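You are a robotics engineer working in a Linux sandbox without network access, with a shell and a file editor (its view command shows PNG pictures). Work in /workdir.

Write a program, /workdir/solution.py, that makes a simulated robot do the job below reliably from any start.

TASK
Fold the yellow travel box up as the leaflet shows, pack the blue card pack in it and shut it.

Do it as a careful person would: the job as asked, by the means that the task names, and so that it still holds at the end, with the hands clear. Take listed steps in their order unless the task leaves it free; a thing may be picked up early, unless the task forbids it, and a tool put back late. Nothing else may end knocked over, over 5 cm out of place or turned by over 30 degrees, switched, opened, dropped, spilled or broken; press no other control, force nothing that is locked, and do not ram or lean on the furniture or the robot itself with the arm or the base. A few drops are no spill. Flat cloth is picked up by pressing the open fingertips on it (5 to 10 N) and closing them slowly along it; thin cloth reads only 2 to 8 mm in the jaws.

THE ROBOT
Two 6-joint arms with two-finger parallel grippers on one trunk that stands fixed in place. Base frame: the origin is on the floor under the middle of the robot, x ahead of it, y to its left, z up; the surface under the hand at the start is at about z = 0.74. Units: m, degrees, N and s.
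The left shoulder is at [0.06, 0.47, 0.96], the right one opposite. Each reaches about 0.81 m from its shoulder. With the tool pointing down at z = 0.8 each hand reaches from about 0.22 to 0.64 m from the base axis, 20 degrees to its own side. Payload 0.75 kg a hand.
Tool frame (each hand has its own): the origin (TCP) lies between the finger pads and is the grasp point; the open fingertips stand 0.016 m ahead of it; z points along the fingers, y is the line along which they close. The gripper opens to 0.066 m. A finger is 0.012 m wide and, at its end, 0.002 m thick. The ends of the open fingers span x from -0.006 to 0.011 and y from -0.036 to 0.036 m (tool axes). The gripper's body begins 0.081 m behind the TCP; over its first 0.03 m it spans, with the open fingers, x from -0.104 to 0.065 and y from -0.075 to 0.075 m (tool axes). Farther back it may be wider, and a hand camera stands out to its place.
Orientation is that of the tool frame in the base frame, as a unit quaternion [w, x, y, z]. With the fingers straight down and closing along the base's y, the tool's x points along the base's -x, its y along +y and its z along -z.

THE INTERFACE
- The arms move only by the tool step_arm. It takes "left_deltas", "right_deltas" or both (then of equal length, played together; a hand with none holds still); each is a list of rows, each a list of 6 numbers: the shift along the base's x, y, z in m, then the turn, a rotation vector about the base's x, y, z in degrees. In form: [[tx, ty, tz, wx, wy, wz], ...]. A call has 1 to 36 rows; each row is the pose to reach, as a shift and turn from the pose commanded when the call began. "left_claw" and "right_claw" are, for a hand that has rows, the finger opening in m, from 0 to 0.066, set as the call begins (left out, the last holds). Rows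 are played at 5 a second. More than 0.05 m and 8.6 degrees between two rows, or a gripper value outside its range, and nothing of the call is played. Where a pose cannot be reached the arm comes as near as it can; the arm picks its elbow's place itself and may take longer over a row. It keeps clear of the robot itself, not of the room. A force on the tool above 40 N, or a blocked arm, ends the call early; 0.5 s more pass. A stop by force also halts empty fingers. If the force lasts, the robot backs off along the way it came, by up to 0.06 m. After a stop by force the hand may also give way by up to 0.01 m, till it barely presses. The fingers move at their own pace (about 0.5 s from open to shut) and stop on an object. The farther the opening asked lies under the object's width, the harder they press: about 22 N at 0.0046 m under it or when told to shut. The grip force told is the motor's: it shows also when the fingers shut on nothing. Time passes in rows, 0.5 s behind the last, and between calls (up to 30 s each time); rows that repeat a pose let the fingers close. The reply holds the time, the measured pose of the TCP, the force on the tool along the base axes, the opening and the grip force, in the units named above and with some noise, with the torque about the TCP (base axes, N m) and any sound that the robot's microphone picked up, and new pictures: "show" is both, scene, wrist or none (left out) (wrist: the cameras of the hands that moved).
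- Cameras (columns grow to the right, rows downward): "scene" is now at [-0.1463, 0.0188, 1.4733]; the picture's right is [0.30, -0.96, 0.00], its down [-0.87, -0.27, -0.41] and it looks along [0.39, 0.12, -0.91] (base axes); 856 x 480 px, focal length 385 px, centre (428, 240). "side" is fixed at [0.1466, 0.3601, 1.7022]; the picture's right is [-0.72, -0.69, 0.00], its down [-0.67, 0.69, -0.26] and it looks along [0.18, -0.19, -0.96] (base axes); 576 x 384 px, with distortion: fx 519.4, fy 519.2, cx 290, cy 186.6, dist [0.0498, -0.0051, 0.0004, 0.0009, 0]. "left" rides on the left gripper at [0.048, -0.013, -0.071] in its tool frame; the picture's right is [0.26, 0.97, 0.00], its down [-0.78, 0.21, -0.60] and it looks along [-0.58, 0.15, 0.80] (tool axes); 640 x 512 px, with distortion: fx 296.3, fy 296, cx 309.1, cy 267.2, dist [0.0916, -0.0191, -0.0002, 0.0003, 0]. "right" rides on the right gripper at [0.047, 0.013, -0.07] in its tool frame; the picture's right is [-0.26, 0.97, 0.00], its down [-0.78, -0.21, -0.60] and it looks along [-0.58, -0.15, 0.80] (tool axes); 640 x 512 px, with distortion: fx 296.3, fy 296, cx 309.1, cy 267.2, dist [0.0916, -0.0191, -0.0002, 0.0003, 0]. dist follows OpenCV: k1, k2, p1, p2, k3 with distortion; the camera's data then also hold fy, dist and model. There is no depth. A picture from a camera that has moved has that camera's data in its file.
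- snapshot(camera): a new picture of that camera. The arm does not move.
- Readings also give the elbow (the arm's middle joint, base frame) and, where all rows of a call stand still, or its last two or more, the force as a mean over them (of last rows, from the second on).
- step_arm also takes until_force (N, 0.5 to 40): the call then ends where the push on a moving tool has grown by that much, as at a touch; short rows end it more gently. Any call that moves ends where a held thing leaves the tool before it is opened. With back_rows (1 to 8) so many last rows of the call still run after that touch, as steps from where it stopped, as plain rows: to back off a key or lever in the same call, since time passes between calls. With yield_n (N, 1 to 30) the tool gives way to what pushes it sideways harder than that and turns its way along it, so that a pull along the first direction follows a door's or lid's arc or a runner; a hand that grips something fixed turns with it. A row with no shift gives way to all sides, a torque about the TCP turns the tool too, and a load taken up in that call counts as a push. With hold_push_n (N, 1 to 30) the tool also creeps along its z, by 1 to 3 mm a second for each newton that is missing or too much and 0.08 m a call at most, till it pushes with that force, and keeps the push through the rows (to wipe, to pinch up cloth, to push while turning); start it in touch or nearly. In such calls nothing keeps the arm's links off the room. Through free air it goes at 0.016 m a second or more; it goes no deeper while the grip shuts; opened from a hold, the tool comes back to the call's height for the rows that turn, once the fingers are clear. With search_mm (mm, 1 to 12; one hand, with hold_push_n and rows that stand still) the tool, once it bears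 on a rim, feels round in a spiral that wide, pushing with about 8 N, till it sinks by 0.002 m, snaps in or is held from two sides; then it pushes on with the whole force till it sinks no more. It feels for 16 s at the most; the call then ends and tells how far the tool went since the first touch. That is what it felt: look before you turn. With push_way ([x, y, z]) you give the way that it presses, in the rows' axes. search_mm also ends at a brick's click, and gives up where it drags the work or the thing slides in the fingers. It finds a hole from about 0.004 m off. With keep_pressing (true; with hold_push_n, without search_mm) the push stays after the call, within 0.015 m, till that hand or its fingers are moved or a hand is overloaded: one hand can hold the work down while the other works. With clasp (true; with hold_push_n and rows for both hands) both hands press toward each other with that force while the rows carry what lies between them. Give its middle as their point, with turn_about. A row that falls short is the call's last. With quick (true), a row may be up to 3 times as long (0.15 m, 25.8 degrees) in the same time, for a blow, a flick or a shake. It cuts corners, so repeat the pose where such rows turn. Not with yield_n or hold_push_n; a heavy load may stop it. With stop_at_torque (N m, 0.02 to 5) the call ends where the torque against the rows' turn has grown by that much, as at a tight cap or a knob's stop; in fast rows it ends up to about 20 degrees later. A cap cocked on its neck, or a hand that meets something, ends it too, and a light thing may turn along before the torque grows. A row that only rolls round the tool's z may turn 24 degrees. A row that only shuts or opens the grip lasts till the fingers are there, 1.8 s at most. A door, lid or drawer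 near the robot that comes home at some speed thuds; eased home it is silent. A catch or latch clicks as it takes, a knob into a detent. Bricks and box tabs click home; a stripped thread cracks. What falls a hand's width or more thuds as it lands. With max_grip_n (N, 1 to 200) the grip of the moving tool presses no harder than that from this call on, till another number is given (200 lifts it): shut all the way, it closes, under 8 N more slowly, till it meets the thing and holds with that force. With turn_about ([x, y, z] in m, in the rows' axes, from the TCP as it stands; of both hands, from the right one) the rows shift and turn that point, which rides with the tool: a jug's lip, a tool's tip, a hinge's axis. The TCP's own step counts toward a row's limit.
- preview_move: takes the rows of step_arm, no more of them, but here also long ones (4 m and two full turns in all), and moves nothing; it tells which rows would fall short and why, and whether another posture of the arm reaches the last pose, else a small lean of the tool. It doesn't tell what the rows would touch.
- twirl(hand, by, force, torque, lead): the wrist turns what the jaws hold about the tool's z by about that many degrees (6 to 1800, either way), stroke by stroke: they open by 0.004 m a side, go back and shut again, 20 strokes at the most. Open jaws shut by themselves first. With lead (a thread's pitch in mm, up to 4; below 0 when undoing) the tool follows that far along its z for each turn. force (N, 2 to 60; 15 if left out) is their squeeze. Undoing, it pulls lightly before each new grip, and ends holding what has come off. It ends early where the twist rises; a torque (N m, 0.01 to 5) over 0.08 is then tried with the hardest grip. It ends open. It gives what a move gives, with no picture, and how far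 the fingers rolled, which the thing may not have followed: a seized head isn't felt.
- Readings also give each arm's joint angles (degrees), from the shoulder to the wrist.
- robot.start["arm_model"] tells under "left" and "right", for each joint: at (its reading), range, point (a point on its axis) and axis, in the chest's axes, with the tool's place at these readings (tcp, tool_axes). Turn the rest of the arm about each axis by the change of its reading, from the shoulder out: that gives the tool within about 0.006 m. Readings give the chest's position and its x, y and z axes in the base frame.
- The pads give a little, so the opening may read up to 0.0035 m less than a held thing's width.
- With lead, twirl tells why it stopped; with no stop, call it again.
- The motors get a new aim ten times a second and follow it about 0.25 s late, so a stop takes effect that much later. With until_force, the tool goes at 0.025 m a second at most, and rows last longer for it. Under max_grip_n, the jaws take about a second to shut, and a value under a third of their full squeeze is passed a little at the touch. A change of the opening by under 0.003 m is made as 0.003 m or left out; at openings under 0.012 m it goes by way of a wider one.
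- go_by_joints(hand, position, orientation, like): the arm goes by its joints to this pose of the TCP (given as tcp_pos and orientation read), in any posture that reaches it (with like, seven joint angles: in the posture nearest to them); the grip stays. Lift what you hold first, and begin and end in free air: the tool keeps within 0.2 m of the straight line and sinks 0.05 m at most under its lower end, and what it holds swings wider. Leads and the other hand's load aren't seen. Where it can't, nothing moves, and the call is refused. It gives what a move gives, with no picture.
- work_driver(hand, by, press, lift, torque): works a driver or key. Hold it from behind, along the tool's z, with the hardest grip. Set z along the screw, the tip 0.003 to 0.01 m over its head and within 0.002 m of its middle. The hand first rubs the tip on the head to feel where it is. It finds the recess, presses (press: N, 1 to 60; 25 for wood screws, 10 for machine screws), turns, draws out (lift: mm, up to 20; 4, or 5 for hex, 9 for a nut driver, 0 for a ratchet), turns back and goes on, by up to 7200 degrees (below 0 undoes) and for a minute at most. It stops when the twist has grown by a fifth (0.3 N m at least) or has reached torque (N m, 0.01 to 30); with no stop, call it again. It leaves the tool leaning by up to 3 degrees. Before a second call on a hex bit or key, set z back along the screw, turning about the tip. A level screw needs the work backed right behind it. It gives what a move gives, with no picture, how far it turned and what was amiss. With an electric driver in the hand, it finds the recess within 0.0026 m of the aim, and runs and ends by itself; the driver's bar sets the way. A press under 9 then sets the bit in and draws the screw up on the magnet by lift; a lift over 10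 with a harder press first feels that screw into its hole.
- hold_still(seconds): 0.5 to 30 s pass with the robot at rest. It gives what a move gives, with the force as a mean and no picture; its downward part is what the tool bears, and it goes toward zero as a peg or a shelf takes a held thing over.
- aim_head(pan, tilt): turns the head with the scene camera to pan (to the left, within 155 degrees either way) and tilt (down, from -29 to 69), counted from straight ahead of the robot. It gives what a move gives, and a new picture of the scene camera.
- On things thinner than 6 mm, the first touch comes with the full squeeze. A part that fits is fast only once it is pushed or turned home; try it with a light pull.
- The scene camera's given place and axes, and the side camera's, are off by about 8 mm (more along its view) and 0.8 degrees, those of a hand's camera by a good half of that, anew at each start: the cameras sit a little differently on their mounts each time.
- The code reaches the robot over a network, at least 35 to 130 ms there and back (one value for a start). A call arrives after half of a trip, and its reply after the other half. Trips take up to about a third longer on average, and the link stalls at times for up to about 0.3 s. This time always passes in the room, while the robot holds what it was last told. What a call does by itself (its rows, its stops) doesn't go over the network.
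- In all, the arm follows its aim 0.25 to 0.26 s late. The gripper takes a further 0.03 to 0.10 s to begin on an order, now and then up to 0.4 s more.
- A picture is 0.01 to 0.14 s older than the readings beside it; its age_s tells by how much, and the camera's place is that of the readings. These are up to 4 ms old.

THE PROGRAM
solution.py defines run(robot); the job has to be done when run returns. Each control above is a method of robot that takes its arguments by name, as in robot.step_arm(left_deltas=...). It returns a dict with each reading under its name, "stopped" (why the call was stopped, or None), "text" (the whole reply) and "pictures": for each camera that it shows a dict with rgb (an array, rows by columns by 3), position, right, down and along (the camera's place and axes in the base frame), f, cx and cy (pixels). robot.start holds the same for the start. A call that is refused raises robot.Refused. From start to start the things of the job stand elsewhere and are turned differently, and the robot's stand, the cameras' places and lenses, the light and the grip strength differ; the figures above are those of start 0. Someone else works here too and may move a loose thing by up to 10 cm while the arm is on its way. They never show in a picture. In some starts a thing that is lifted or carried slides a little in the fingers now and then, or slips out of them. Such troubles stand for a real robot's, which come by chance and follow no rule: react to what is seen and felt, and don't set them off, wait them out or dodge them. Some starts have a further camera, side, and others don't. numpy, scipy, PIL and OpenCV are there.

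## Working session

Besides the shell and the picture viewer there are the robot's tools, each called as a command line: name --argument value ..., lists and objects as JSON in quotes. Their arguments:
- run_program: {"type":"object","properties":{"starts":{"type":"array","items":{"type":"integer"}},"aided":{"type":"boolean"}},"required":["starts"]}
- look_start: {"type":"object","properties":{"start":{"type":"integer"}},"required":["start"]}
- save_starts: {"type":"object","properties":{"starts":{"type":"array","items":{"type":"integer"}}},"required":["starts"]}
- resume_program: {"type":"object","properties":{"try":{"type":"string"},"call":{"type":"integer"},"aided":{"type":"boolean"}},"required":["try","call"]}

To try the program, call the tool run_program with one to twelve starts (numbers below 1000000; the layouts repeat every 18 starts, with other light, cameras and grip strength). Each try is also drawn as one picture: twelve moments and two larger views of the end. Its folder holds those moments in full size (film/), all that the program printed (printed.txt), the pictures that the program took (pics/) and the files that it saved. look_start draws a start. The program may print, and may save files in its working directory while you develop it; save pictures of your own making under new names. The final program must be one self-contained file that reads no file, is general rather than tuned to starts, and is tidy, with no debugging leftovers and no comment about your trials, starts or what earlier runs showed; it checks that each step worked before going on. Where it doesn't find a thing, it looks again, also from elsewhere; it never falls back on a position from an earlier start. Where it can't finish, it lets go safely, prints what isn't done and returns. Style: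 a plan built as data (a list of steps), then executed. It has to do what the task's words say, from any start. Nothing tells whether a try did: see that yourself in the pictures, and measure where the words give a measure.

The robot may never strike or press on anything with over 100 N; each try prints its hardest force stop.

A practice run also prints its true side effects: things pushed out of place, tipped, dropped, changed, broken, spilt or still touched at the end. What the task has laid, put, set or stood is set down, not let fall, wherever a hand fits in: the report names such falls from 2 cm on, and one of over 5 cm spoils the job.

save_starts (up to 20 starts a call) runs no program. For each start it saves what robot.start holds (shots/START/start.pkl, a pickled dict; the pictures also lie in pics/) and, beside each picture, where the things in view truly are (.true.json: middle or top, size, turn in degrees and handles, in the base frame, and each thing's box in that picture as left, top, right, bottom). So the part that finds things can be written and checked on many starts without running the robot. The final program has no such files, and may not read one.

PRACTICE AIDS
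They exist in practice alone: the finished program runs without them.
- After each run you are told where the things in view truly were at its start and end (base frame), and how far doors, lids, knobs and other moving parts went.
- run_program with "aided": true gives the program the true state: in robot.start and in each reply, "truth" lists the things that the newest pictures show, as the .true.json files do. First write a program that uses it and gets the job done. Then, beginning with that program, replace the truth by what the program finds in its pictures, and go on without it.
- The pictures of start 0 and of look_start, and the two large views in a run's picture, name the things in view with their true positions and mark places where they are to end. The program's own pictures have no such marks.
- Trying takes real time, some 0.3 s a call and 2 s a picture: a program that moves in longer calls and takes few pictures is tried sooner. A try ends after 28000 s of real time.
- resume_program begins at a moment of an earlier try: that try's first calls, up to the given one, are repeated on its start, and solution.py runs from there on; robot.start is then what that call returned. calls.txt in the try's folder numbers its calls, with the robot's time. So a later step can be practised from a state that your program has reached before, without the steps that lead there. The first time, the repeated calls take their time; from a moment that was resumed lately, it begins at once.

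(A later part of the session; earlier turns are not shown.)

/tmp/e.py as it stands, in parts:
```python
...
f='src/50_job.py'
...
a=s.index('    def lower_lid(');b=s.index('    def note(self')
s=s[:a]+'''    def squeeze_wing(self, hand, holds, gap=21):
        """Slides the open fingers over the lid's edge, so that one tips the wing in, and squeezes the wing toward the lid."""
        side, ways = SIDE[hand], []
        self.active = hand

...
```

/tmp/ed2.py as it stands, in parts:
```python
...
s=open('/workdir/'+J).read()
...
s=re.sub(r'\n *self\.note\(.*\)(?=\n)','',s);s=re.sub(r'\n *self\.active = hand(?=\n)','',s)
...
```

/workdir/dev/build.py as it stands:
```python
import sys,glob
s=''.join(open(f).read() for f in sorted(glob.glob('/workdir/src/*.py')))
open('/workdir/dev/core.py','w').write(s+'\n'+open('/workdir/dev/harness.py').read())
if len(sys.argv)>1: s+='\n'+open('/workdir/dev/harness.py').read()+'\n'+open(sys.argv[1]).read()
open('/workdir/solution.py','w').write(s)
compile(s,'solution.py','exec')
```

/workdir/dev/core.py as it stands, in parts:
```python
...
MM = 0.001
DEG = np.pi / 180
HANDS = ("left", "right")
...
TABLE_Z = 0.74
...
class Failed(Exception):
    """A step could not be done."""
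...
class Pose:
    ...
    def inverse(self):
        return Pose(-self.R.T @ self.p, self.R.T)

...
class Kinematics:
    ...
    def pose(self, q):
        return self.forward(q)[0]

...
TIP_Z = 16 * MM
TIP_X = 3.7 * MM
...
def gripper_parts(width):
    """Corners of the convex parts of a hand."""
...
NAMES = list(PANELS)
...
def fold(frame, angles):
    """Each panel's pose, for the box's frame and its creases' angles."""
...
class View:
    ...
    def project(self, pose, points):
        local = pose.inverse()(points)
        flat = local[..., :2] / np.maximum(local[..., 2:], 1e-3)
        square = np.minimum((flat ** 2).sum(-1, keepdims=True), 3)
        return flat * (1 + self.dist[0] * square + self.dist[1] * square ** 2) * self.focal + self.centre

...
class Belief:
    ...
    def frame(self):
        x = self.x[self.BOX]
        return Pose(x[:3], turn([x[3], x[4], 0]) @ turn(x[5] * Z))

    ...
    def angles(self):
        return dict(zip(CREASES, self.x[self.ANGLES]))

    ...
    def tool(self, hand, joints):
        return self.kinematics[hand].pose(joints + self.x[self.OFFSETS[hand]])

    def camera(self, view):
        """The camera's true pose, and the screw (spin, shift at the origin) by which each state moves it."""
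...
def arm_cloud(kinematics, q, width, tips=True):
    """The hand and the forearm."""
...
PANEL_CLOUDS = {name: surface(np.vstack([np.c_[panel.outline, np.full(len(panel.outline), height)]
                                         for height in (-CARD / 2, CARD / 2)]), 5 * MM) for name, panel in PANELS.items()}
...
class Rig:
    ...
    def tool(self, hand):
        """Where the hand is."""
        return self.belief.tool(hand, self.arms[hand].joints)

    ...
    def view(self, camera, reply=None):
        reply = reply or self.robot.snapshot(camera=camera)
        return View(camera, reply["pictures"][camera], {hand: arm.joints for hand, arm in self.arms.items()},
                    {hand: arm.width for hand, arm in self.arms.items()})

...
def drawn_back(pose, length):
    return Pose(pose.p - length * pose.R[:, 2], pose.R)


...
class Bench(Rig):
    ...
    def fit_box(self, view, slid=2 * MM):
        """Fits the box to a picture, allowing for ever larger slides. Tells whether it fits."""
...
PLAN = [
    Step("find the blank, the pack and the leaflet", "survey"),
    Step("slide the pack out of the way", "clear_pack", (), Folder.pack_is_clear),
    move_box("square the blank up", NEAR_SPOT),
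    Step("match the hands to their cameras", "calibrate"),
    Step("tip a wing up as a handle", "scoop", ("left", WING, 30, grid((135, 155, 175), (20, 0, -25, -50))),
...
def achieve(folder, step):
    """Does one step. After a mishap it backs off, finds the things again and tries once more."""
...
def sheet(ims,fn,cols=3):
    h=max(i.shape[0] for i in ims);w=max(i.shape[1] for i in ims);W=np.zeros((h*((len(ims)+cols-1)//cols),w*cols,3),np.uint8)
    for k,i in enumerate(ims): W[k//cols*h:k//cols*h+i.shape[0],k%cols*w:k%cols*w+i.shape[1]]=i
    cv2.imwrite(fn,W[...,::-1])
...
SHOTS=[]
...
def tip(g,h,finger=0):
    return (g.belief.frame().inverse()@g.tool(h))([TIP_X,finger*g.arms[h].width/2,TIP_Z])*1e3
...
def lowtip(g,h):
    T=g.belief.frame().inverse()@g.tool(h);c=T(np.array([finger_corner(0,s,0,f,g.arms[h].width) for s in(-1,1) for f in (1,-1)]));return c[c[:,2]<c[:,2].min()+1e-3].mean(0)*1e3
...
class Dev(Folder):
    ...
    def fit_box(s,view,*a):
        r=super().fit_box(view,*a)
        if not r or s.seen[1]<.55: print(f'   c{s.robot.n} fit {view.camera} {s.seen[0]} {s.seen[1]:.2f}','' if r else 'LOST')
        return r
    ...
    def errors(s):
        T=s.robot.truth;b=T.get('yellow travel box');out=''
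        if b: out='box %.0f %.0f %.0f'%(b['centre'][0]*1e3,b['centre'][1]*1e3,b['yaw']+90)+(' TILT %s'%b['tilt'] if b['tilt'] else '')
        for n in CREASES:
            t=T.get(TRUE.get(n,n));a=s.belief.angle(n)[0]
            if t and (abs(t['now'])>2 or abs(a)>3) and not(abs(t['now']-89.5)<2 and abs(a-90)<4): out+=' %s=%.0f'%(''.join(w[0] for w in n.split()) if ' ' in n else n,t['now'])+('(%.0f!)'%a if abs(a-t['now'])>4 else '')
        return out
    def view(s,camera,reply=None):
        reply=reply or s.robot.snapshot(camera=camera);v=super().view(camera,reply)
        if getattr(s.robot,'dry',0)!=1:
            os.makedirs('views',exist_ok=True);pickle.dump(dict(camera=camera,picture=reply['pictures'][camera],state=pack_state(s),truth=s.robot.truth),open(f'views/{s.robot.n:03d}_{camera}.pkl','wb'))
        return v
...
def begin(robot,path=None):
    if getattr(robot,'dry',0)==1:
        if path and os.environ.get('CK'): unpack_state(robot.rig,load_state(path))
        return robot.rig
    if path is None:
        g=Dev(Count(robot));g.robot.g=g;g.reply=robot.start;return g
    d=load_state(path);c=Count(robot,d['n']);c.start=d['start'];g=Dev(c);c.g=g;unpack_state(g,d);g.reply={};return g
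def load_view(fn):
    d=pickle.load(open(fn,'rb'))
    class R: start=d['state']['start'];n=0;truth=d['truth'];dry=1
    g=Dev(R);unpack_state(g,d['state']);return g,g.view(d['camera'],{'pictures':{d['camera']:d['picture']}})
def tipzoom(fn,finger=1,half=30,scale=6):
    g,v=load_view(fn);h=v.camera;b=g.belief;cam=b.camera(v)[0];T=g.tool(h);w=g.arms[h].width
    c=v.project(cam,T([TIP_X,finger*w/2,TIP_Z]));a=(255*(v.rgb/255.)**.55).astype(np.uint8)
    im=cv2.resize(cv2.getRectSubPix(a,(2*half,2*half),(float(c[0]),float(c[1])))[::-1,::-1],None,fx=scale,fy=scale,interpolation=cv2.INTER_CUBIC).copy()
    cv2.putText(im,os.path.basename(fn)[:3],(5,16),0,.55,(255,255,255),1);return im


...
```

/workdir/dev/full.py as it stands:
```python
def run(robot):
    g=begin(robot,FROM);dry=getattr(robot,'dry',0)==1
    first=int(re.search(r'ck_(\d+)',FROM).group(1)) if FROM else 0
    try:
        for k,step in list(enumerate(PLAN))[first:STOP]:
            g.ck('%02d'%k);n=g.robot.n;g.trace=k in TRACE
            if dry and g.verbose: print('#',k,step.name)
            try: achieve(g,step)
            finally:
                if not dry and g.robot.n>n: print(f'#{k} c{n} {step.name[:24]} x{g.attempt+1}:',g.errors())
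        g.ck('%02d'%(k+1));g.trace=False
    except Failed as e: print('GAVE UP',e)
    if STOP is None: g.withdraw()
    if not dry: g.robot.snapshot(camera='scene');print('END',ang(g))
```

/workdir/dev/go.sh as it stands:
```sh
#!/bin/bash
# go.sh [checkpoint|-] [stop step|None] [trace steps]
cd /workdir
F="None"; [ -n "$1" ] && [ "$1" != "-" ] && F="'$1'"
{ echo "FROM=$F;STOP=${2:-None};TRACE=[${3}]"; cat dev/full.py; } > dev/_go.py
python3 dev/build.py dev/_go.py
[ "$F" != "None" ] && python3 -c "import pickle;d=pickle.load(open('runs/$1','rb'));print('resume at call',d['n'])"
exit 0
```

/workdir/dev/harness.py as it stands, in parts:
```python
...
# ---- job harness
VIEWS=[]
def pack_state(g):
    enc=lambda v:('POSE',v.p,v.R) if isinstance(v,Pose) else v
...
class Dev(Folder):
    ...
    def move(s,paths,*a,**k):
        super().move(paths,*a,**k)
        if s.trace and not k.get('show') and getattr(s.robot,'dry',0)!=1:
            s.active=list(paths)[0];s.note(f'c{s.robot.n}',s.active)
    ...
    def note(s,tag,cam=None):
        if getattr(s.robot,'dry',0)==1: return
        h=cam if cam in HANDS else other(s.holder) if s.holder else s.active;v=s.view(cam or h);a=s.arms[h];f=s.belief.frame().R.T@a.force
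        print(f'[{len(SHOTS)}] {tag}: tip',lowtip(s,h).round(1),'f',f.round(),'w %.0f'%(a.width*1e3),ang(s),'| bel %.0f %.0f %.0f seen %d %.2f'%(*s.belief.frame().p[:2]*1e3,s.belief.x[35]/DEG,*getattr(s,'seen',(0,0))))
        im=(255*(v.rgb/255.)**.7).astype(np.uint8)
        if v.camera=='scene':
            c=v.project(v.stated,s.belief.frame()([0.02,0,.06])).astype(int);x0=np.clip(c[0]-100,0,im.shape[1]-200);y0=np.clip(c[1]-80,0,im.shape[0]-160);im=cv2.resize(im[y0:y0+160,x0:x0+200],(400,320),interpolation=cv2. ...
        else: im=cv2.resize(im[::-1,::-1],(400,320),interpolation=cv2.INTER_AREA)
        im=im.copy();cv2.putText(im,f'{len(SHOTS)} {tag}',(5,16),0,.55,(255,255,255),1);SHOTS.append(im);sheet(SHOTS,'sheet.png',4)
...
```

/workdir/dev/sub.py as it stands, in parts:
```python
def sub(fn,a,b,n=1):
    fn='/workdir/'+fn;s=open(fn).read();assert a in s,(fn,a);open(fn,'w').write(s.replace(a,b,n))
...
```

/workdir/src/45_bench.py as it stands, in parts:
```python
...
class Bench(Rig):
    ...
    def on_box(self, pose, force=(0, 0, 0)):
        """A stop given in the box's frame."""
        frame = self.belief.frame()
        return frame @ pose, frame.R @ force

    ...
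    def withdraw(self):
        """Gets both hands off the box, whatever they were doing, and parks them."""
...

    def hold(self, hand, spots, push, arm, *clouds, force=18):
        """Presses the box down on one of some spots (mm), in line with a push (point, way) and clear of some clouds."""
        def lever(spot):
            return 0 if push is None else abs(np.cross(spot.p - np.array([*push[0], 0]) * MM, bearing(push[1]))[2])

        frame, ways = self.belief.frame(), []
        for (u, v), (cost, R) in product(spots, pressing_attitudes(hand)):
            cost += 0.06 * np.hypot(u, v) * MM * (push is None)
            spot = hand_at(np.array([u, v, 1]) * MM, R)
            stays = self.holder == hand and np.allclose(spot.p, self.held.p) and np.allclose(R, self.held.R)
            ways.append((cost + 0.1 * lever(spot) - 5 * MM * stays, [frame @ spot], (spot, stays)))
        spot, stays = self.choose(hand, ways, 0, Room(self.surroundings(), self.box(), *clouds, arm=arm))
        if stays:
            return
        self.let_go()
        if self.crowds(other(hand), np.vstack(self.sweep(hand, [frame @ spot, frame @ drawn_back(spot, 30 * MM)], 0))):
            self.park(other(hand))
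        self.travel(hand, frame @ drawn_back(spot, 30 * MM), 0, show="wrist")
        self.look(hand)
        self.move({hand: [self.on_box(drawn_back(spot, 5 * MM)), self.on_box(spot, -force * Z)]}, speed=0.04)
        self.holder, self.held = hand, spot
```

```bash
cd /workdir && cat > /tmp/t.py <<'EOF'
FROM='057_start1/ck_10.pkl'
def run(robot):
    g=begin(robot,FROM);sw=g.swing
    def swing(hand,route,**o):
        print('swing',hand,len(route))
        ang=g.belief.angles()|{'back':42*DEG,'left wing':26*DEG};P=fold(g.belief.frame(),ang)
        for q in route[::2]:
            c=arm_cloud(g.arms[hand].kinematics,q,0);T=g.belief.frame().inverse()@g.arms[hand].kinematics.pose(q)
            d={n:cKDTree(P[n](PANEL_CLOUDS[n])).query(c)[0].min() for n in NAMES};n=min(d,key=d.get)
            print((q/DEG).round(),(T([0,0,TIP_Z])*1e3).round(),n,'%.0f'%(d[n]*1e3),'table %.0f'%((c[:,2].min()-TABLE_Z)*1e3))
        sw(hand,route,**o)
        raise Failed('x')
    g.swing=swing;s=PLAN[10];getattr(g,s.action)(*s.arguments)
EOF
CK=1 python3 dev/dry.py /tmp/t.py 1; python3 - <<'EOF'
import sys;sys.path.insert(0,'/workdir/dev')
from core import *
g,v=load_view('/workdir/runs/057_start1/views/111_right.pkl');a=g.arms['right'];print((a.aim/DEG).round(1),(a.joints/DEG).round(1),a.force,a.kinematics.range/DEG)
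EOF
```

```text
== layout 1
swing right 48
[ 42.  43.  95.  77.  32. 158.] [ -1. -54.  24.] floor 25 table 24
[ 42.  43.  95.  77.  32. 148.] [  1. -55.  24.] floor 24 table 24
[ 42.  43.  95.  77.  32. 139.] [  2. -56.  24.] floor 24 table 24
[ 41.  43.  95.  77.  33. 129.] [  4. -57.  24.] floor 24 table 24
[ 41.  43.  94.  76.  33. 120.] [  6. -59.  24.] floor 24 table 24
[ 41.  43.  94.  76.  33. 110.] [  8. -60.  24.] floor 24 table 24
[ 41.  43.  94.  76.  33. 101.] [  9. -61.  24.] floor 24 table 24
[40. 43. 94. 76. 33. 91.] [ 11. -62.  24.] floor 24 table 22
[40. 43. 94. 76. 33. 81.] [ 13. -64.  24.] floor 24 table 21
[40. 43. 94. 75. 34. 72.] [ 14. -65.  24.] floor 24 table 22
[40. 43. 94. 75. 34. 62.] [ 16. -66.  24.] floor 24 table 22
[39. 43. 94. 75. 34. 53.] [ 18. -67.  24.] floor 24 table 21
[39. 43. 94. 75. 34. 43.] [ 19. -69.  24.] floor 24 table 23
[39. 43. 94. 75. 34. 34.] [ 21. -70.  24.] floor 24 table 24
[39. 43. 94. 75. 34. 24.] [ 22. -71.  24.] floor 24 table 24
[38. 44. 93. 74. 34. 15.] [ 24. -73.  24.] floor 24 table 24
[38. 44. 93. 74. 35.  5.] [ 26. -74.  24.] floor 24 table 24
[38. 44. 93. 74. 35. -4.] [ 27. -75.  24.] floor 24 table 24
[ 38.  44.  93.  74.  35. -14.] [ 29. -77.  24.] floor 25 table 25
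[ 37.  44.  93.  74.  35. -24.] [ 30. -78.  24.] floor 25 table 25
[ 37.  44.  93.  73.  35. -33.] [ 32. -79.  24.] floor 24 table 23
[ 37.  44.  93.  73.  35. -43.] [ 34. -81.  24.] floor 23 table 22
[ 37.  44.  93.  73.  36. -52.] [ 35. -82.  24.] floor 22 table 22
[ 36.  44.  93.  73.  36. -62.] [ 37. -84.  24.] floor 21 table 21
   FAILED x ['run', 'raise_flap', 'plan_lift', 'hold', 'travel', 'swing']
   calls 2 robot time 10 cpu 5
[ 36.2  44.4  92.3  70.7  37.7 -69.2] [ 36.2  44.4  92.4  70.8  37.7 -68.9] [-2.7 -1.5  1.8] [[-175.  175.]
 [-104.   70.]
 [   2.  178.]
 [-175.  175.]
 [-105.  126.]
 [-175.  175.]]
```

```bash
cd /workdir && cat > /tmp/t.py <<'EOF'
FROM='057_start1/ck_10.pkl'
def draw(g,v):
    im=(255*(v.rgb/255.)**.6).astype(np.uint8).copy();cam=g.belief.camera(v)[0];T=g.tool('right')
    c=v.project(cam,g.belief.frame()([0.02,-.1,.05])).astype(int);x0=np.clip(c[0]-110,0,im.shape[1]-220);y0=np.clip(c[1]-88,0,im.shape[0]-176)
    im=cv2.resize(im[y0:y0+176,x0:x0+220],None,fx=2.2,fy=2.2,interpolation=cv2.INTER_CUBIC)
    for part in gripper_parts(0)[4:]:
        px=(v.project(cam,T(part))-[x0,y0]+.5)*2.2;cv2.polylines(im,[cv2.convexHull(np.int32(px))],True,(255,0,0),1)
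    return im
def run(robot):
    g=begin(robot,FROM);sw=g.swing
    def swing(hand,route,**o):
        for a,b in zip((0,10,18,24,30,36),(10,18,24,30,36,47)):
            sw(hand,route[a:b+1]);v=g.view('scene');SHOTS.append(draw(g,v));print(b,g.errors(),g.arms[hand].force,((g.arms[hand].joints-g.arms[hand].aim)/DEG).round(1))
        sheet(SHOTS,'sheet.png',3)
        raise Failed('x')
    g.swing=swing;s=PLAN[10]
    try: getattr(g,s.action)(*s.arguments)
    except Failed: pass
EOF
python3 dev/build.py /tmp/t.py
```

```text
(no output)
```

resume_program --try "057_start1" --call 109 --aided true

```text
start 1: the program crashed; ended at 263 s after 3 calls; force stops 0; side effects: travel box is still touched; travel box front is still touched; picture: runs/058_start1/film.png
truly, at the start (base frame, m): yellow travel box middle [0.344, 0.161, 0.741], turned -84.0 degrees; blue card pack middle [0.366, -0.159, 0.752], turned -93.0 degrees; yellow travel box inside top [0.348, 0.162, 0.742], turned -84.0 degrees; yellow travel box left back ear middle [0.41, 0.281, 0.741], turned to 0.0 degrees (shut 90.0, open 0.0); yellow travel box left wall top middle [0.329, 0.301, 0.741], turned to 0.0 degrees (shut 90.0, open 0.0); yellow travel box left inner wall middle [0.327, 0.326, 0.741], turned to 0.0 degrees (shut 90.0, open 0.0); yellow travel box left outer wall middle [0.332, 0.275, 0.741], turned to -0.0 degrees (shut 90.0, open 0.0); yellow travel box left lid wing middle [0.493, 0.277, 0.741], turned to 0.0 degrees (shut 90.0, open 0.0); yellow travel box right inner wall middle [0.361, -0.003, 0.741], turned to 0.0 degrees (shut 90.0, open 0.0); yellow travel box right wall top middle [0.358, 0.022, 0.741], turned to 0.0 degrees (shut 90.0,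 open 0.0); yellow travel box left front ear middle [0.255, 0.265, 0.741], turned to -0.0 degrees (shut 90.0, open 0.0); yellow travel box back wall middle [0.423, 0.17, 0.741], turned to -0.0 degrees (shut 90.0, open 0.0); yellow travel box right outer wall middle [0.355, 0.048, 0.741], turned to 0.0 degrees (shut 90.0, open 0.0); yellow travel box right front ear middle [0.278, 0.041, 0.741], turned to -0.0 degrees (shut 90.0, open 0.0); yellow travel box lid middle [0.501, 0.178, 0.741], turned to -0.0 degrees (shut 90.0, open 0.0); yellow travel box right back ear middle [0.433, 0.057, 0.741], turned to 0.0 degrees (shut 90.0, open 0.0)
truly, at the end (base frame, m): yellow travel box middle [0.394, 0.027, 0.757], turned -70.0 degrees; blue card pack middle [0.426, -0.289, 0.752], turned -93.0 degrees; yellow travel box inside top [0.398, 0.028, 0.757], turned -70.0 degrees; yellow travel box right outer wall middle [0.432, -0.081, 0.763], turned to 0.4 degrees (shut 90.0, open 0.0); yellow travel box left front ear middle [0.287, 0.109, 0.774], turned to 1.2 degrees (shut 90.0, open 0.0); yellow travel box right front ear middle [0.362, -0.103, 0.785], turned to 0.3 degrees (shut 90.0, open 0.0); yellow travel box right wall top middle [0.441, -0.105, 0.765], turned to -0.2 degrees (shut 90.0, open 0.0); yellow travel box front wall middle [0.323, 0.003, 0.78], turned to 22.3 degrees (shut 90.0, open 0.0); yellow travel box left outer wall middle [0.355, 0.134, 0.752], turned to 1.3 degrees (shut 90.0, open 0.0); yellow travel box right back ear middle [0.502, -0.054, 0.763], turned to 0.2 degrees (shut 90.0, open 0.0); yellow travel box right inner wall middle [0.45, -0.129, 0.766], turned to 0.1 degrees (shut 90.0, open 0.0); yellow travel box back wall middle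 [0.465, 0.052, 0.758], turned to 37.8 degrees (shut 90.0, open 0.0); yellow travel box left wall top middle [0.347, 0.159, 0.751], turned to 1.0 degrees (shut 90.0, open 0.0); yellow travel box left inner wall middle [0.338, 0.183, 0.751], turned to 1.0 degrees (shut 90.0, open 0.0); yellow travel box left back ear middle [0.426, 0.158, 0.751], turned to 0.2 degrees (shut 90.0, open 0.0); yellow travel box right lid wing middle [0.567, -0.015, 0.799], turned to 0.7 degrees (shut 90.0, open 0.0)
truly, parts that move: yellow travel box left back ear turns from 90 (shut) to 0 (open) degrees: 0 at the start, 0 to 0.2 on the way, 0.2 at the end; yellow travel box left wall top turns from 90 (shut) to 0 (open) degrees: 0 at the start, -0.2 to 1 on the way, 1 at the end; yellow travel box left inner wall turns from 90 (shut) to 0 (open) degrees: 0 at the start, 0 to 1 on the way, 1 at the end; yellow travel box left outer wall turns from 90 (shut) to 0 (open) degrees: -0 at the start, -0 to 2.7 on the way, 1.3 at the end; yellow travel box left lid wing turns from 90 (shut) to 0 (open) degrees: 0 at the start, -0.1 to 50.5 on the way, 25.7 at the end; yellow travel box right inner wall turns from 90 (shut) to 0 (open) degrees: 0 at the start, 0 to 0.2 on the way, 0.1 at the end; yellow travel box right wall top turns from 90 (shut) to 0 (open) degrees: 0 at the start, -0.2 to 0 on the way, -0.2 at the end; yellow travel box left front ear turns from 90 (shut) to 0 (open) degrees: -0 at the start, -0 to 1.2 on the way, 1.2 at the end
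Traceback (most recent call last):
  File "solution.py", line 2108, in run
    try: getattr(g,s.action)(*s.arguments)
         ~~~~~~~~~~~~~~~~~~~^^^^^^^^^^^^^^
  File "solution.py", line 1473, in raise_flap
    flip = self.plan_lift(hand, flap, np.linspace(first, angle, 6), holds)
  File "solution.py", line 1455, in plan_lift
    self.hold(other(hand), holds, (flap.edge, flap.out) if leans else None, self.sweep(hand, poses, flap.width),
    ~~~~~~~~~^^^^^^^^^^^^^^^^^^^^^^^^^^^^^^^^^^^^^^^^^^^^^^^^^^^^^^^^^^^^^^^^^^^^^^^^^^^^^^^^^^^^^^^^^^^^^^^^^^^
  File "solution.py", line 1235, in hold
    self.travel(hand, frame @ drawn_back(spot, 30 * MM), 0, show="wrist")
    ~~~~~~~~~~~^^^^^^^^^^^^^^^^^^^^^^^^^^^^^^^^^^^^^^^^^^^^^^^^^^^^^^^^^^
  File "solution.py", line 1082, in travel
    self.swing(hand, best[1], **({} if more else options))
    ~~~~~~~~~~^^^^^^^^^^^^^^^^^^^^^^^^^^^^^^^^^^^^^^^^^^^^
  File "solution.py", line 2104, in swing
    sw(hand,route[a:b+1]);v=g.view('scene');SHOTS.append(draw(g,v));print(b,g.errors(),g.arms[hand].force,((g.arms[hand].joints-g.arms[hand].aim)/DEG).round(1))
                            ~~~~~~^^^^^^^^^
  File "solution.py", line 2023, in view
    os.makedirs('views',exist_ok=True);pickle.dump(dict(camera=camera,picture=reply['pictures'][camera],state=pack_state(s),truth=s.robot.truth),open(f'views/{s.robot.n:03d}_{camera}.pkl','wb'))
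                                       ~~~~~~~~~~~^^^^^^^^^^^^^^^^^^^^^^^^^^^^^^^^^^^^^^^^^^^^^^^^^^^^^^^^^^^^^^^^^^^^^^^^^^^^^^^^^^^^^^^^^^^^^^^^^^^^^^^^^^^^^^^^^^^^^^^^^^^^^^^^^^^^^^^^^^^^^^^^
AttributeError: Can't get local object 'run.<locals>.swing'
```

```bash
cd /workdir && ls runs/058_start1/ runs/058_start1/film; python3 - <<'EOF'
import sys;sys.path.insert(0,'/workdir/dev')
from core import *
for n in ('095_right','098_left','104_left','109_left'):
    g,v=load_view(f'/workdir/runs/057_start1/views/{n}.pkl');print(n,[(h,lowtip(g,h).round(1),g.arms[h].force,round(g.arms[h].width,4)) for h in HANDS])
ims=[]
for n in ('104_left','109_left'):
    g,v=load_view(f'/workdir/runs/057_start1/views/{n}.pkl');g.fit_box(v);c=v.project(g.belief.camera(v)[0],g.tool('right')([TIP_X,0,TIP_Z]));a=(255*(v.rgb/255.)**.55).astype(np.uint8)
    ims.append(cv2.resize(cv2.getRectSubPix(a,(100,100),(float(c[0]),float(c[1])))[::-1,::-1],None,fx=4,fy=4,interpolation=cv2.INTER_CUBIC))
g,v=load_view(f'/workdir/runs/057_start1/views/111_right.pkl');c=v.project(g.belief.camera(v)[0],g.tool('right')([TIP_X,0,TIP_Z]));a=(255*(v.rgb/255.)**.4).astype(np.uint8)
ims.append(cv2.resize(cv2.getRectSubPix(a,(100,100),(float(c[0]),float(c[1])))[::-1,::-1],None,fx=4,fy=4,interpolation=cv2.INTER_CUBIC))
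sheet(ims,'/tmp/a.png',3)
EOF
```

```text
runs/058_start1/:
calls.txt
film
film.png
pics
printed.txt
solution.py
views

runs/058_start1/film:
00_0s.png
01_19s.png
02_38s.png
03_59s.png
04_80s.png
05_100s.png
06_114s.png
07_135s.png
08_162s.png
09_193s.png
10_242s.png
11_263s.png
095_right [('left', array([  5.1, 147.3,  73.8]), array([-0.1, -1.2, -1.4]), 0.0), ('right', array([  4.6, -61.9,  21.1]), array([-0.9, -0.1,  1.3]), 0.0)]
098_left [('left', array([-113.2,   60.6,   23.9]), array([-0.7,  1.3,  0.7]), 0.0654), ('right', array([  6.4, -44. ,   2.8]), array([-2.2, -5.6, 26. ]), 0.0)]
104_left [('left', array([-99.1,  37.9,  -0.8]), array([-3.3,  3. ,  0.9]), 0.0661), ('right', array([  6.5, -45.8,   2.6]), array([-1.6, -3.4, 22.3]), 0.0)]
109_left [('left', array([-115.1,   39.4,   45.3]), array([ 2.2, -2.5, -1.5]), 0.0654), ('right', array([  6. , -46.2,   2.6]), array([-0.3, -4.2, 23.6]), 0.0)]
```

View /tmp/a.png

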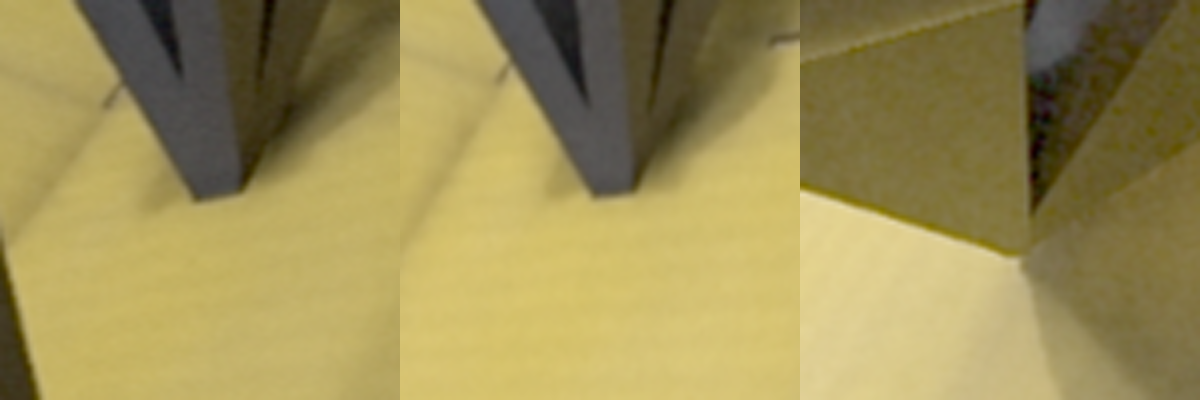

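View /workdir/runs/058_start1/film/11_263s.png

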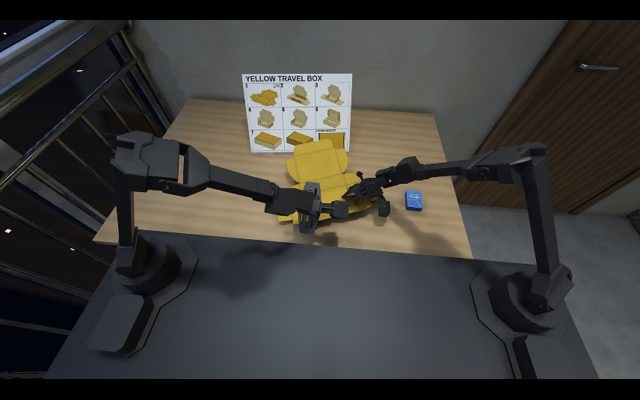

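```bash
cd /workdir && python3 - <<'EOF'
import sys;sys.path.insert(0,'/workdir/dev')
from core import *
ims=[]
for n in ('1:040','1:051','1:062','8:040','8:051','8:062','13:044','13:078'):
    fn=glob.glob('/workdir/runs/057_start'+n.replace(':','/views/')+'*')[0]
    g,v=load_view(fn);f=-1 if n=='13:078' else 1;ims.append(tipzoom(fn,f,30,5));t=tip(g,'left',f);a=g.arms['left']
    aim=(g.belief.frame().inverse()@g.aim('left'))([TIP_X,f*a.width/2,TIP_Z])*1e3
    print(n,'tip',t.round(1),'aim',aim.round(1),'F',(g.belief.frame().R.T@a.force).round(1),'push',a.push.round(1),g.errors(),'holder',g.arms['right'].force)
sheet(ims,'/tmp/a.png',4)
EOF
```

```text
1:040 tip [162.5 119.    0.1] aim [165.  115.6  -1. ] F [3.3 7.4 5.5] push [-3.9 -5.1 -2. ] box 335 72 0 lw=0 holder [-5.6 -6.1 27.1]
1:051 tip [162.9 118.8   0. ] aim [165.  115.5  -1. ] F [3.5 9.2 3.1] push [-3.9 -5.1 -2. ] box 335 72 0 lw=0 holder [-5.6 -5.8 26.1]
1:062 tip [158.2 108.6  -0.1] aim [165.  115.4  -1. ] F [ 3.5 -0.6 -1.7] push [-4. -5. -2.] box 338 75 -1 lw=19(4!) holder [-4.8 -3.6 26.5]
8:040 tip [163.2 119.7  -0.3] aim [165.  116.4  -0.9] F [3.5 7.1 4.7] push [-3.6 -5.3 -2. ] box 336 69 5 lw=0 holder [-0.4 -1.6 23.3]
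8:051 tip [163.3 120.6   0.1] aim [165.  116.8  -0.6] F [3.3 8.2 3.3] push [-3.6 -5.3 -2. ] box 336 69 4 lw=0 holder [-1.3 -1.4 22.4]
8:062 tip [156.2 106.6   0.2] aim [165.  115.8  -0.4] F [4.6 1.6 1.8] push [-3.8 -5.2 -2. ] box 338 71 3 lw=21(4!) holder [-0.8 -2.3 23.5]
13:044 tip [160.8 113.2   0.8] aim [165.  115.7  -0.1] F [5.6 3.  0.4] push [-4.2 -4.9 -2. ] box 337 66 -1 lw=13(4!) holder [-2.9 -4.3 24.7]
13:078 tip [-97.3  38.2   0.2] aim [-97.4  40.   -1. ] F [-3.3  1.2  1.9] push [ 4.9 -4.1 -2. ] box 394 37 -2 front=4 back=40(44!) holder [-1.  -3.9 21.9]
```

View /tmp/a.png

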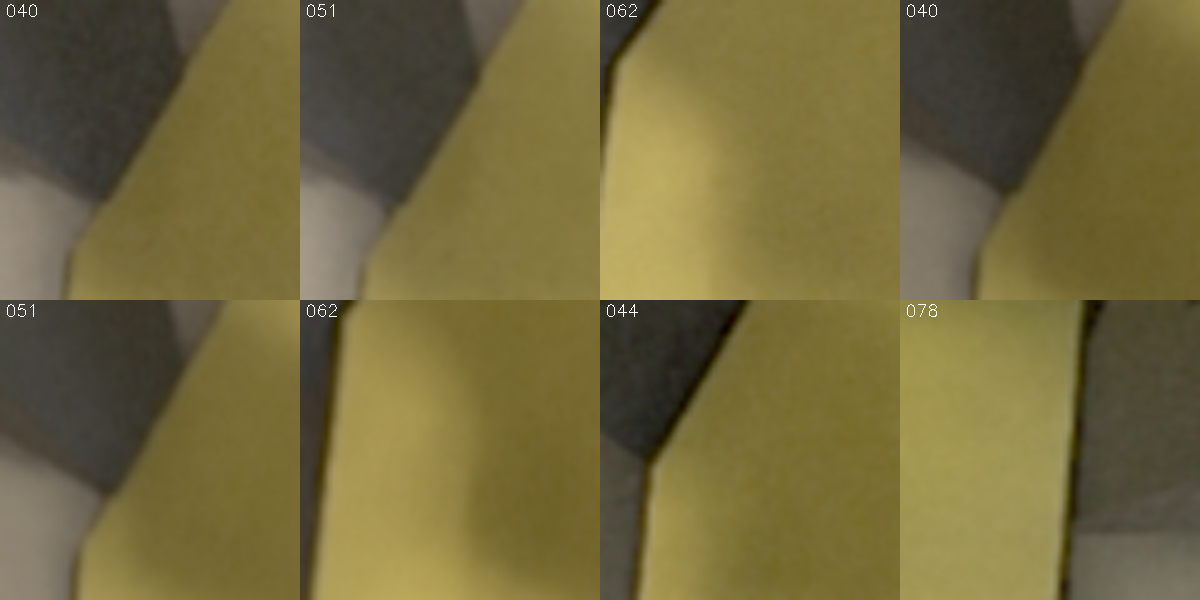

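```bash
cd /workdir && cat > /tmp/ed.py <<'EOF'
import sys;sys.path.insert(0,'/workdir/dev')
from sub import *
sub('src/45_bench.py','''        self.move({hand: [self.on_box(drawn_back(spot, 5 * MM)), self.on_box(spot, -force * Z)]}, speed=0.04)
''','''        self.move({hand: [self.on_box(drawn_back(spot, 5 * MM)), self.on_box(spot, -7 * Z)]}, speed=0.04)
        self.move({hand: [(self.tool(hand), -force * Z)]})
''')
sub('src/45_bench.py',"force=18):","force=16):")
sub('dev/full.py',"    except Failed as e: print('GAVE UP',e)\n    if STOP is None: g.withdraw()","        if STOP is None: g.withdraw()\n    except Failed as e: print('GAVE UP',e)")
sub('dev/full.py',"            try: achieve(g,step)","            if k in TRACE: step.tries=1\n            try: achieve(g,step)")
sub('dev/harness.py',"""print(f'[{len(SHOTS)}] {tag}: tip',lowtip(s,h).round(1),'f',f.round(),'w %.0f'%(a.width*1e3),ang(s),'| bel %.0f %.0f %.0f seen %d %.2f'%(*s.belief.frame().p[:2]*1e3,s.belief.x[35]/DEG,*getattr(s,'seen',(0,0))))""",
"""T=s.robot.truth;now={n:round(t['now']) for n,t in T.items() if 'now' in t};old=TRACED.copy();TRACED.update(now);b=T.get('yellow travel box')
        print(f'[{len(SHOTS)}] {tag} {h[0]}: tip',lowtip(s,h).round(),'f',f.round(),'w%.0f'%(a.width*1e3),'box %.0f %.0f %.0f t%s'%(b['centre'][0]*1e3,b['centre'][1]*1e3,b['yaw']+90,b['tilt']) if b else '',' '.join('%s=%d'%(''.join(w[0] for w in n.split()) if ' ' in n else n,v) for n,v in sorted(now.items()) if old.get(n,0)!=v))""")
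sub('dev/harness.py',"VIEWS=[]\n","VIEWS=[];TRACED={}\n")
EOF
python3 /tmp/ed.py; dev/go.sh 057_start13/ck_19.pkl 20 19
```

```text
resume at call 217
```

resume_program --try "057_start13" --call 217 --aided true

```text
start 13: the program ran to its end; ended at 729 s after 43 calls; force stops 0; side effects: none; picture: runs/059_start13/film.png
truly, at the start (base frame, m): yellow travel box middle [0.368, 0.112, 0.741], turned -109.0 degrees; blue card pack middle [0.396, -0.156, 0.752], turned -81.0 degrees; yellow travel box inside top [0.371, 0.111, 0.742], turned -109.0 degrees; yellow travel box left outer wall middle [0.405, 0.22, 0.741], turned to -0.0 degrees (shut 90.0, open 0.0); yellow travel box left front ear middle [0.331, 0.244, 0.741], turned to -0.0 degrees (shut 90.0, open 0.0); yellow travel box left wall top middle [0.414, 0.245, 0.741], turned to 0.0 degrees (shut 90.0, open 0.0); yellow travel box left inner wall middle [0.422, 0.269, 0.741], turned to 0.0 degrees (shut 90.0, open 0.0); yellow travel box front wall middle [0.293, 0.138, 0.741], turned to 0.0 degrees (shut 90.0, open 0.0); yellow travel box left back ear middle [0.478, 0.193, 0.741], turned to 0.0 degrees (shut 90.0, open 0.0); yellow travel box back wall middle [0.443, 0.086, 0.741], turned to -0.0 degrees (shut 90.0, open 0.0); yellow travel box left lid wing middle [0.552, 0.154, 0.741], turned to 0.0 degrees (shut 90.0, open 0.0); yellow travel box right front ear middle [0.257, 0.032, 0.741], turned to -0.0 degrees (shut 90.0, open 0.0); yellow travel box right outer wall middle [0.33, 0.004, 0.741], turned to 0.0 degrees (shut 90.0, open 0.0); yellow travel box right inner wall middle [0.313, -0.044, 0.741], turned to 0.0 degrees (shut 90.0, open 0.0);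 yellow travel box lid middle [0.517, 0.06, 0.741], turned to -0.0 degrees (shut 90.0, open 0.0); yellow travel box right wall top middle [0.321, -0.02, 0.741], turned to 0.0 degrees (shut 90.0, open 0.0)
truly, at the end (base frame, m): yellow travel box middle [0.397, 0.036, 0.741], turned -97.0 degrees; blue card pack middle [0.428, -0.286, 0.752], turned -81.0 degrees; yellow travel box inside top [0.401, 0.035, 0.742], turned -97.0 degrees; yellow travel box left front ear middle [0.375, 0.129, 0.765], turned to 86.9 degrees (shut 90.0, open 0.0); yellow travel box left back ear middle [0.442, 0.117, 0.766], turned to 94.6 degrees (shut 90.0, open 0.0); yellow travel box right inner wall middle [0.384, -0.06, 0.789], turned to 55.9 degrees (shut 90.0, open 0.0); yellow travel box front wall middle [0.339, 0.043, 0.764], turned to 85.0 degrees (shut 90.0, open 0.0); yellow travel box left outer wall middle [0.411, 0.149, 0.741], turned to 0.6 degrees (shut 90.0, open 0.0); yellow travel box right wall top middle [0.382, -0.083, 0.78], turned to 56.9 degrees (shut 90.0, open 0.0); yellow travel box right front ear middle [0.352, -0.049, 0.765], turned to 87.7 degrees (shut 90.0, open 0.0); yellow travel box right lid wing middle [0.453, -0.072, 0.845], turned to 0.4 degrees (shut 90.0, open 0.0); yellow travel box right outer wall middle [0.383, -0.069, 0.759], turned to 51.3 degrees (shut 90.0, open 0.0); yellow travel box back wall middle [0.455, 0.028, 0.764], turned to 83.2 degrees (shut 90.0, open 0.0); yellow travel box left wall top middle [0.415, 0.175, 0.742], turned to 0.6 degrees (shut 90.0, open 0.0); yellow travel box left lid wing middle [0.474, 0.126, 0.845], turned to 14.2 degrees (shut 90.0, open 0.0); yellow travel box lid middle [0.465, 0.027, 0.842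], turned to -1.1 degrees (shut 90.0, open 0.0)
truly, parts that move: yellow travel box left outer wall turns from 90 (shut) to 0 (open) degrees: -0 at the start, -0.2 to 0.6 on the way, 0.6 at the end; yellow travel box left front ear turns from 90 (shut) to 0 (open) degrees: -0 at the start, -12.6 to 152.3 on the way, 86.9 at the end; yellow travel box left wall top turns from 90 (shut) to 0 (open) degrees: 0 at the start, -0.3 to 0.9 on the way, 0.6 at the end; yellow travel box left inner wall turns from 90 (shut) to 0 (open) degrees: 0 at the start, 0 to 0.9 on the way, 0.6 at the end; yellow travel box front wall turns from 90 (shut) to 0 (open) degrees: 0 at the start, 0 to 143.6 on the way, 85 at the end; yellow travel box left back ear turns from 90 (shut) to 0 (open) degrees: 0 at the start, -21.7 to 159.1 on the way, 94.6 at the end; yellow travel box back wall turns from 90 (shut) to 0 (open) degrees: -0 at the start, -0.1 to 91.8 on the way, 83.2 at the end; yellow travel box left lid wing turns from 90 (shut) to 0 (open) degrees: 0 at the start, 0 to 45 on the way, 14.2 at the end
[0] c218 l: tip [-10.  30.  26.] f [ 3. -5. -2.] w0 box 414 37 -2 t0 back=87 front=85 lbe=95 lfe=91 lt=1 lw=14 lid=-2 rfe=93 ri=1 ro=33 rt=1
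[1] c222 l: tip [-22.  48.   1.] f [-2.  5.  9.] w0 box 414 37 -2 t0 li=1 rbe=90
[2] c224 l: tip [-22.  48.   1.] f [ 5. -5. 13.] w0 box 414 37 -2 t0 
[3] c226 r: tip [ -11. -194.   67.] f [ 1.  1. -1.] w50 box 414 37 -2 t0 
[4] c229 r: tip [ -35. -232.    3.] f [-2. -2.  1.] w50 box 414 37 -2 t0 
[5] c231 r: tip [ -33. -102.   33.] f [-2. -2.  3.] w50 box 414 37 -2 t0 ri=13 ro=90 rt=64
[6] c233 r: tip [ -35. -101.   28.] f [-2. -4.  1.] w50 box 414 37 -2 t0 ri=12 rt=82
[7] c235 r: tip [-36. -96.  28.] f [-2. -5.  3.] w42 box 414 37 -2 t0 front=86 rfe=97 ri=21 rt=90
[8] c237 r: tip [-37. -96.  22.] f [-1. -3.  3.] w38 box 414 37 -2 t0 rfe=91 ri=26 ro=89 rt=101
[9] c239 r: tip [-38. -95.  18.] f [-2. -4.  3.] w32 box 414 37 -2 t0 ri=40
[10] c241 r: tip [-38. -95.  17.] f [-1. -3.  2.] w25 box 414 38 -2 t0 rbe=89 rfe=90 ri=52
[11] c243 r: tip [-39. -83.  17.] f [-1.  0. -1.] w16 box 413 38 -2 t0 rfe=89 ri=62 rt=100
[12] c245 r: tip [-39. -82.  18.] f [-1. -0.  0.] w16 box 413 37 -2 t0 
[13] c247 l: tip [-25.  48.  27.] f [ 3. -3. -2.] w0 box 413 36 -2 t0 front=85 ri=68 rt=96
[14] c249 r: tip [-39. -85.  17.] f [ 3.  6. 13.] w14 box 413 36 -2 t0 
[15] c251 r: tip [-39. -85.  17.] f [ 2.  1. 10.] w13 box 413 36 -2 t0 ri=76 rt=90
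[16] c254 r: tip [-38. -86.  18.] f [ 0. -0. -2.] w6 box 414 39 -2 t0 rbe=90 rfe=90 ri=108 ro=90 rt=72
[17] c256 r: tip [-38. -85.  19.] f [-0.  1. -1.] w30 box 413 31 0 t0 rbe=89 rfe=89 ri=76 ro=87 rt=70
   c258 fit right 51 0.46 
   c258 fit right 70 0.38 LOST
   c259 right outer: exp 90 got 49 true 51 (calls 1 scene lead 18)
#19 c217 fold the right inner wal x1: box 397 36 -7 front=85 back=83(91!) lid=-1(-7!) lfe=87(93!) lbe=95(99!) lw=14(19!) ro=51 rt=57(90!) ri=56(90!)
GAVE UP the robot could not fold the right inner wall over the ears
END box [0.397, 0.036, 0.741] -7 t0 back=83 front=85 lbe=95 lfe=87 lo=1 lt=1 lw=14 lid=-1 rfe=88 ri=56 ro=51 rt=57
```

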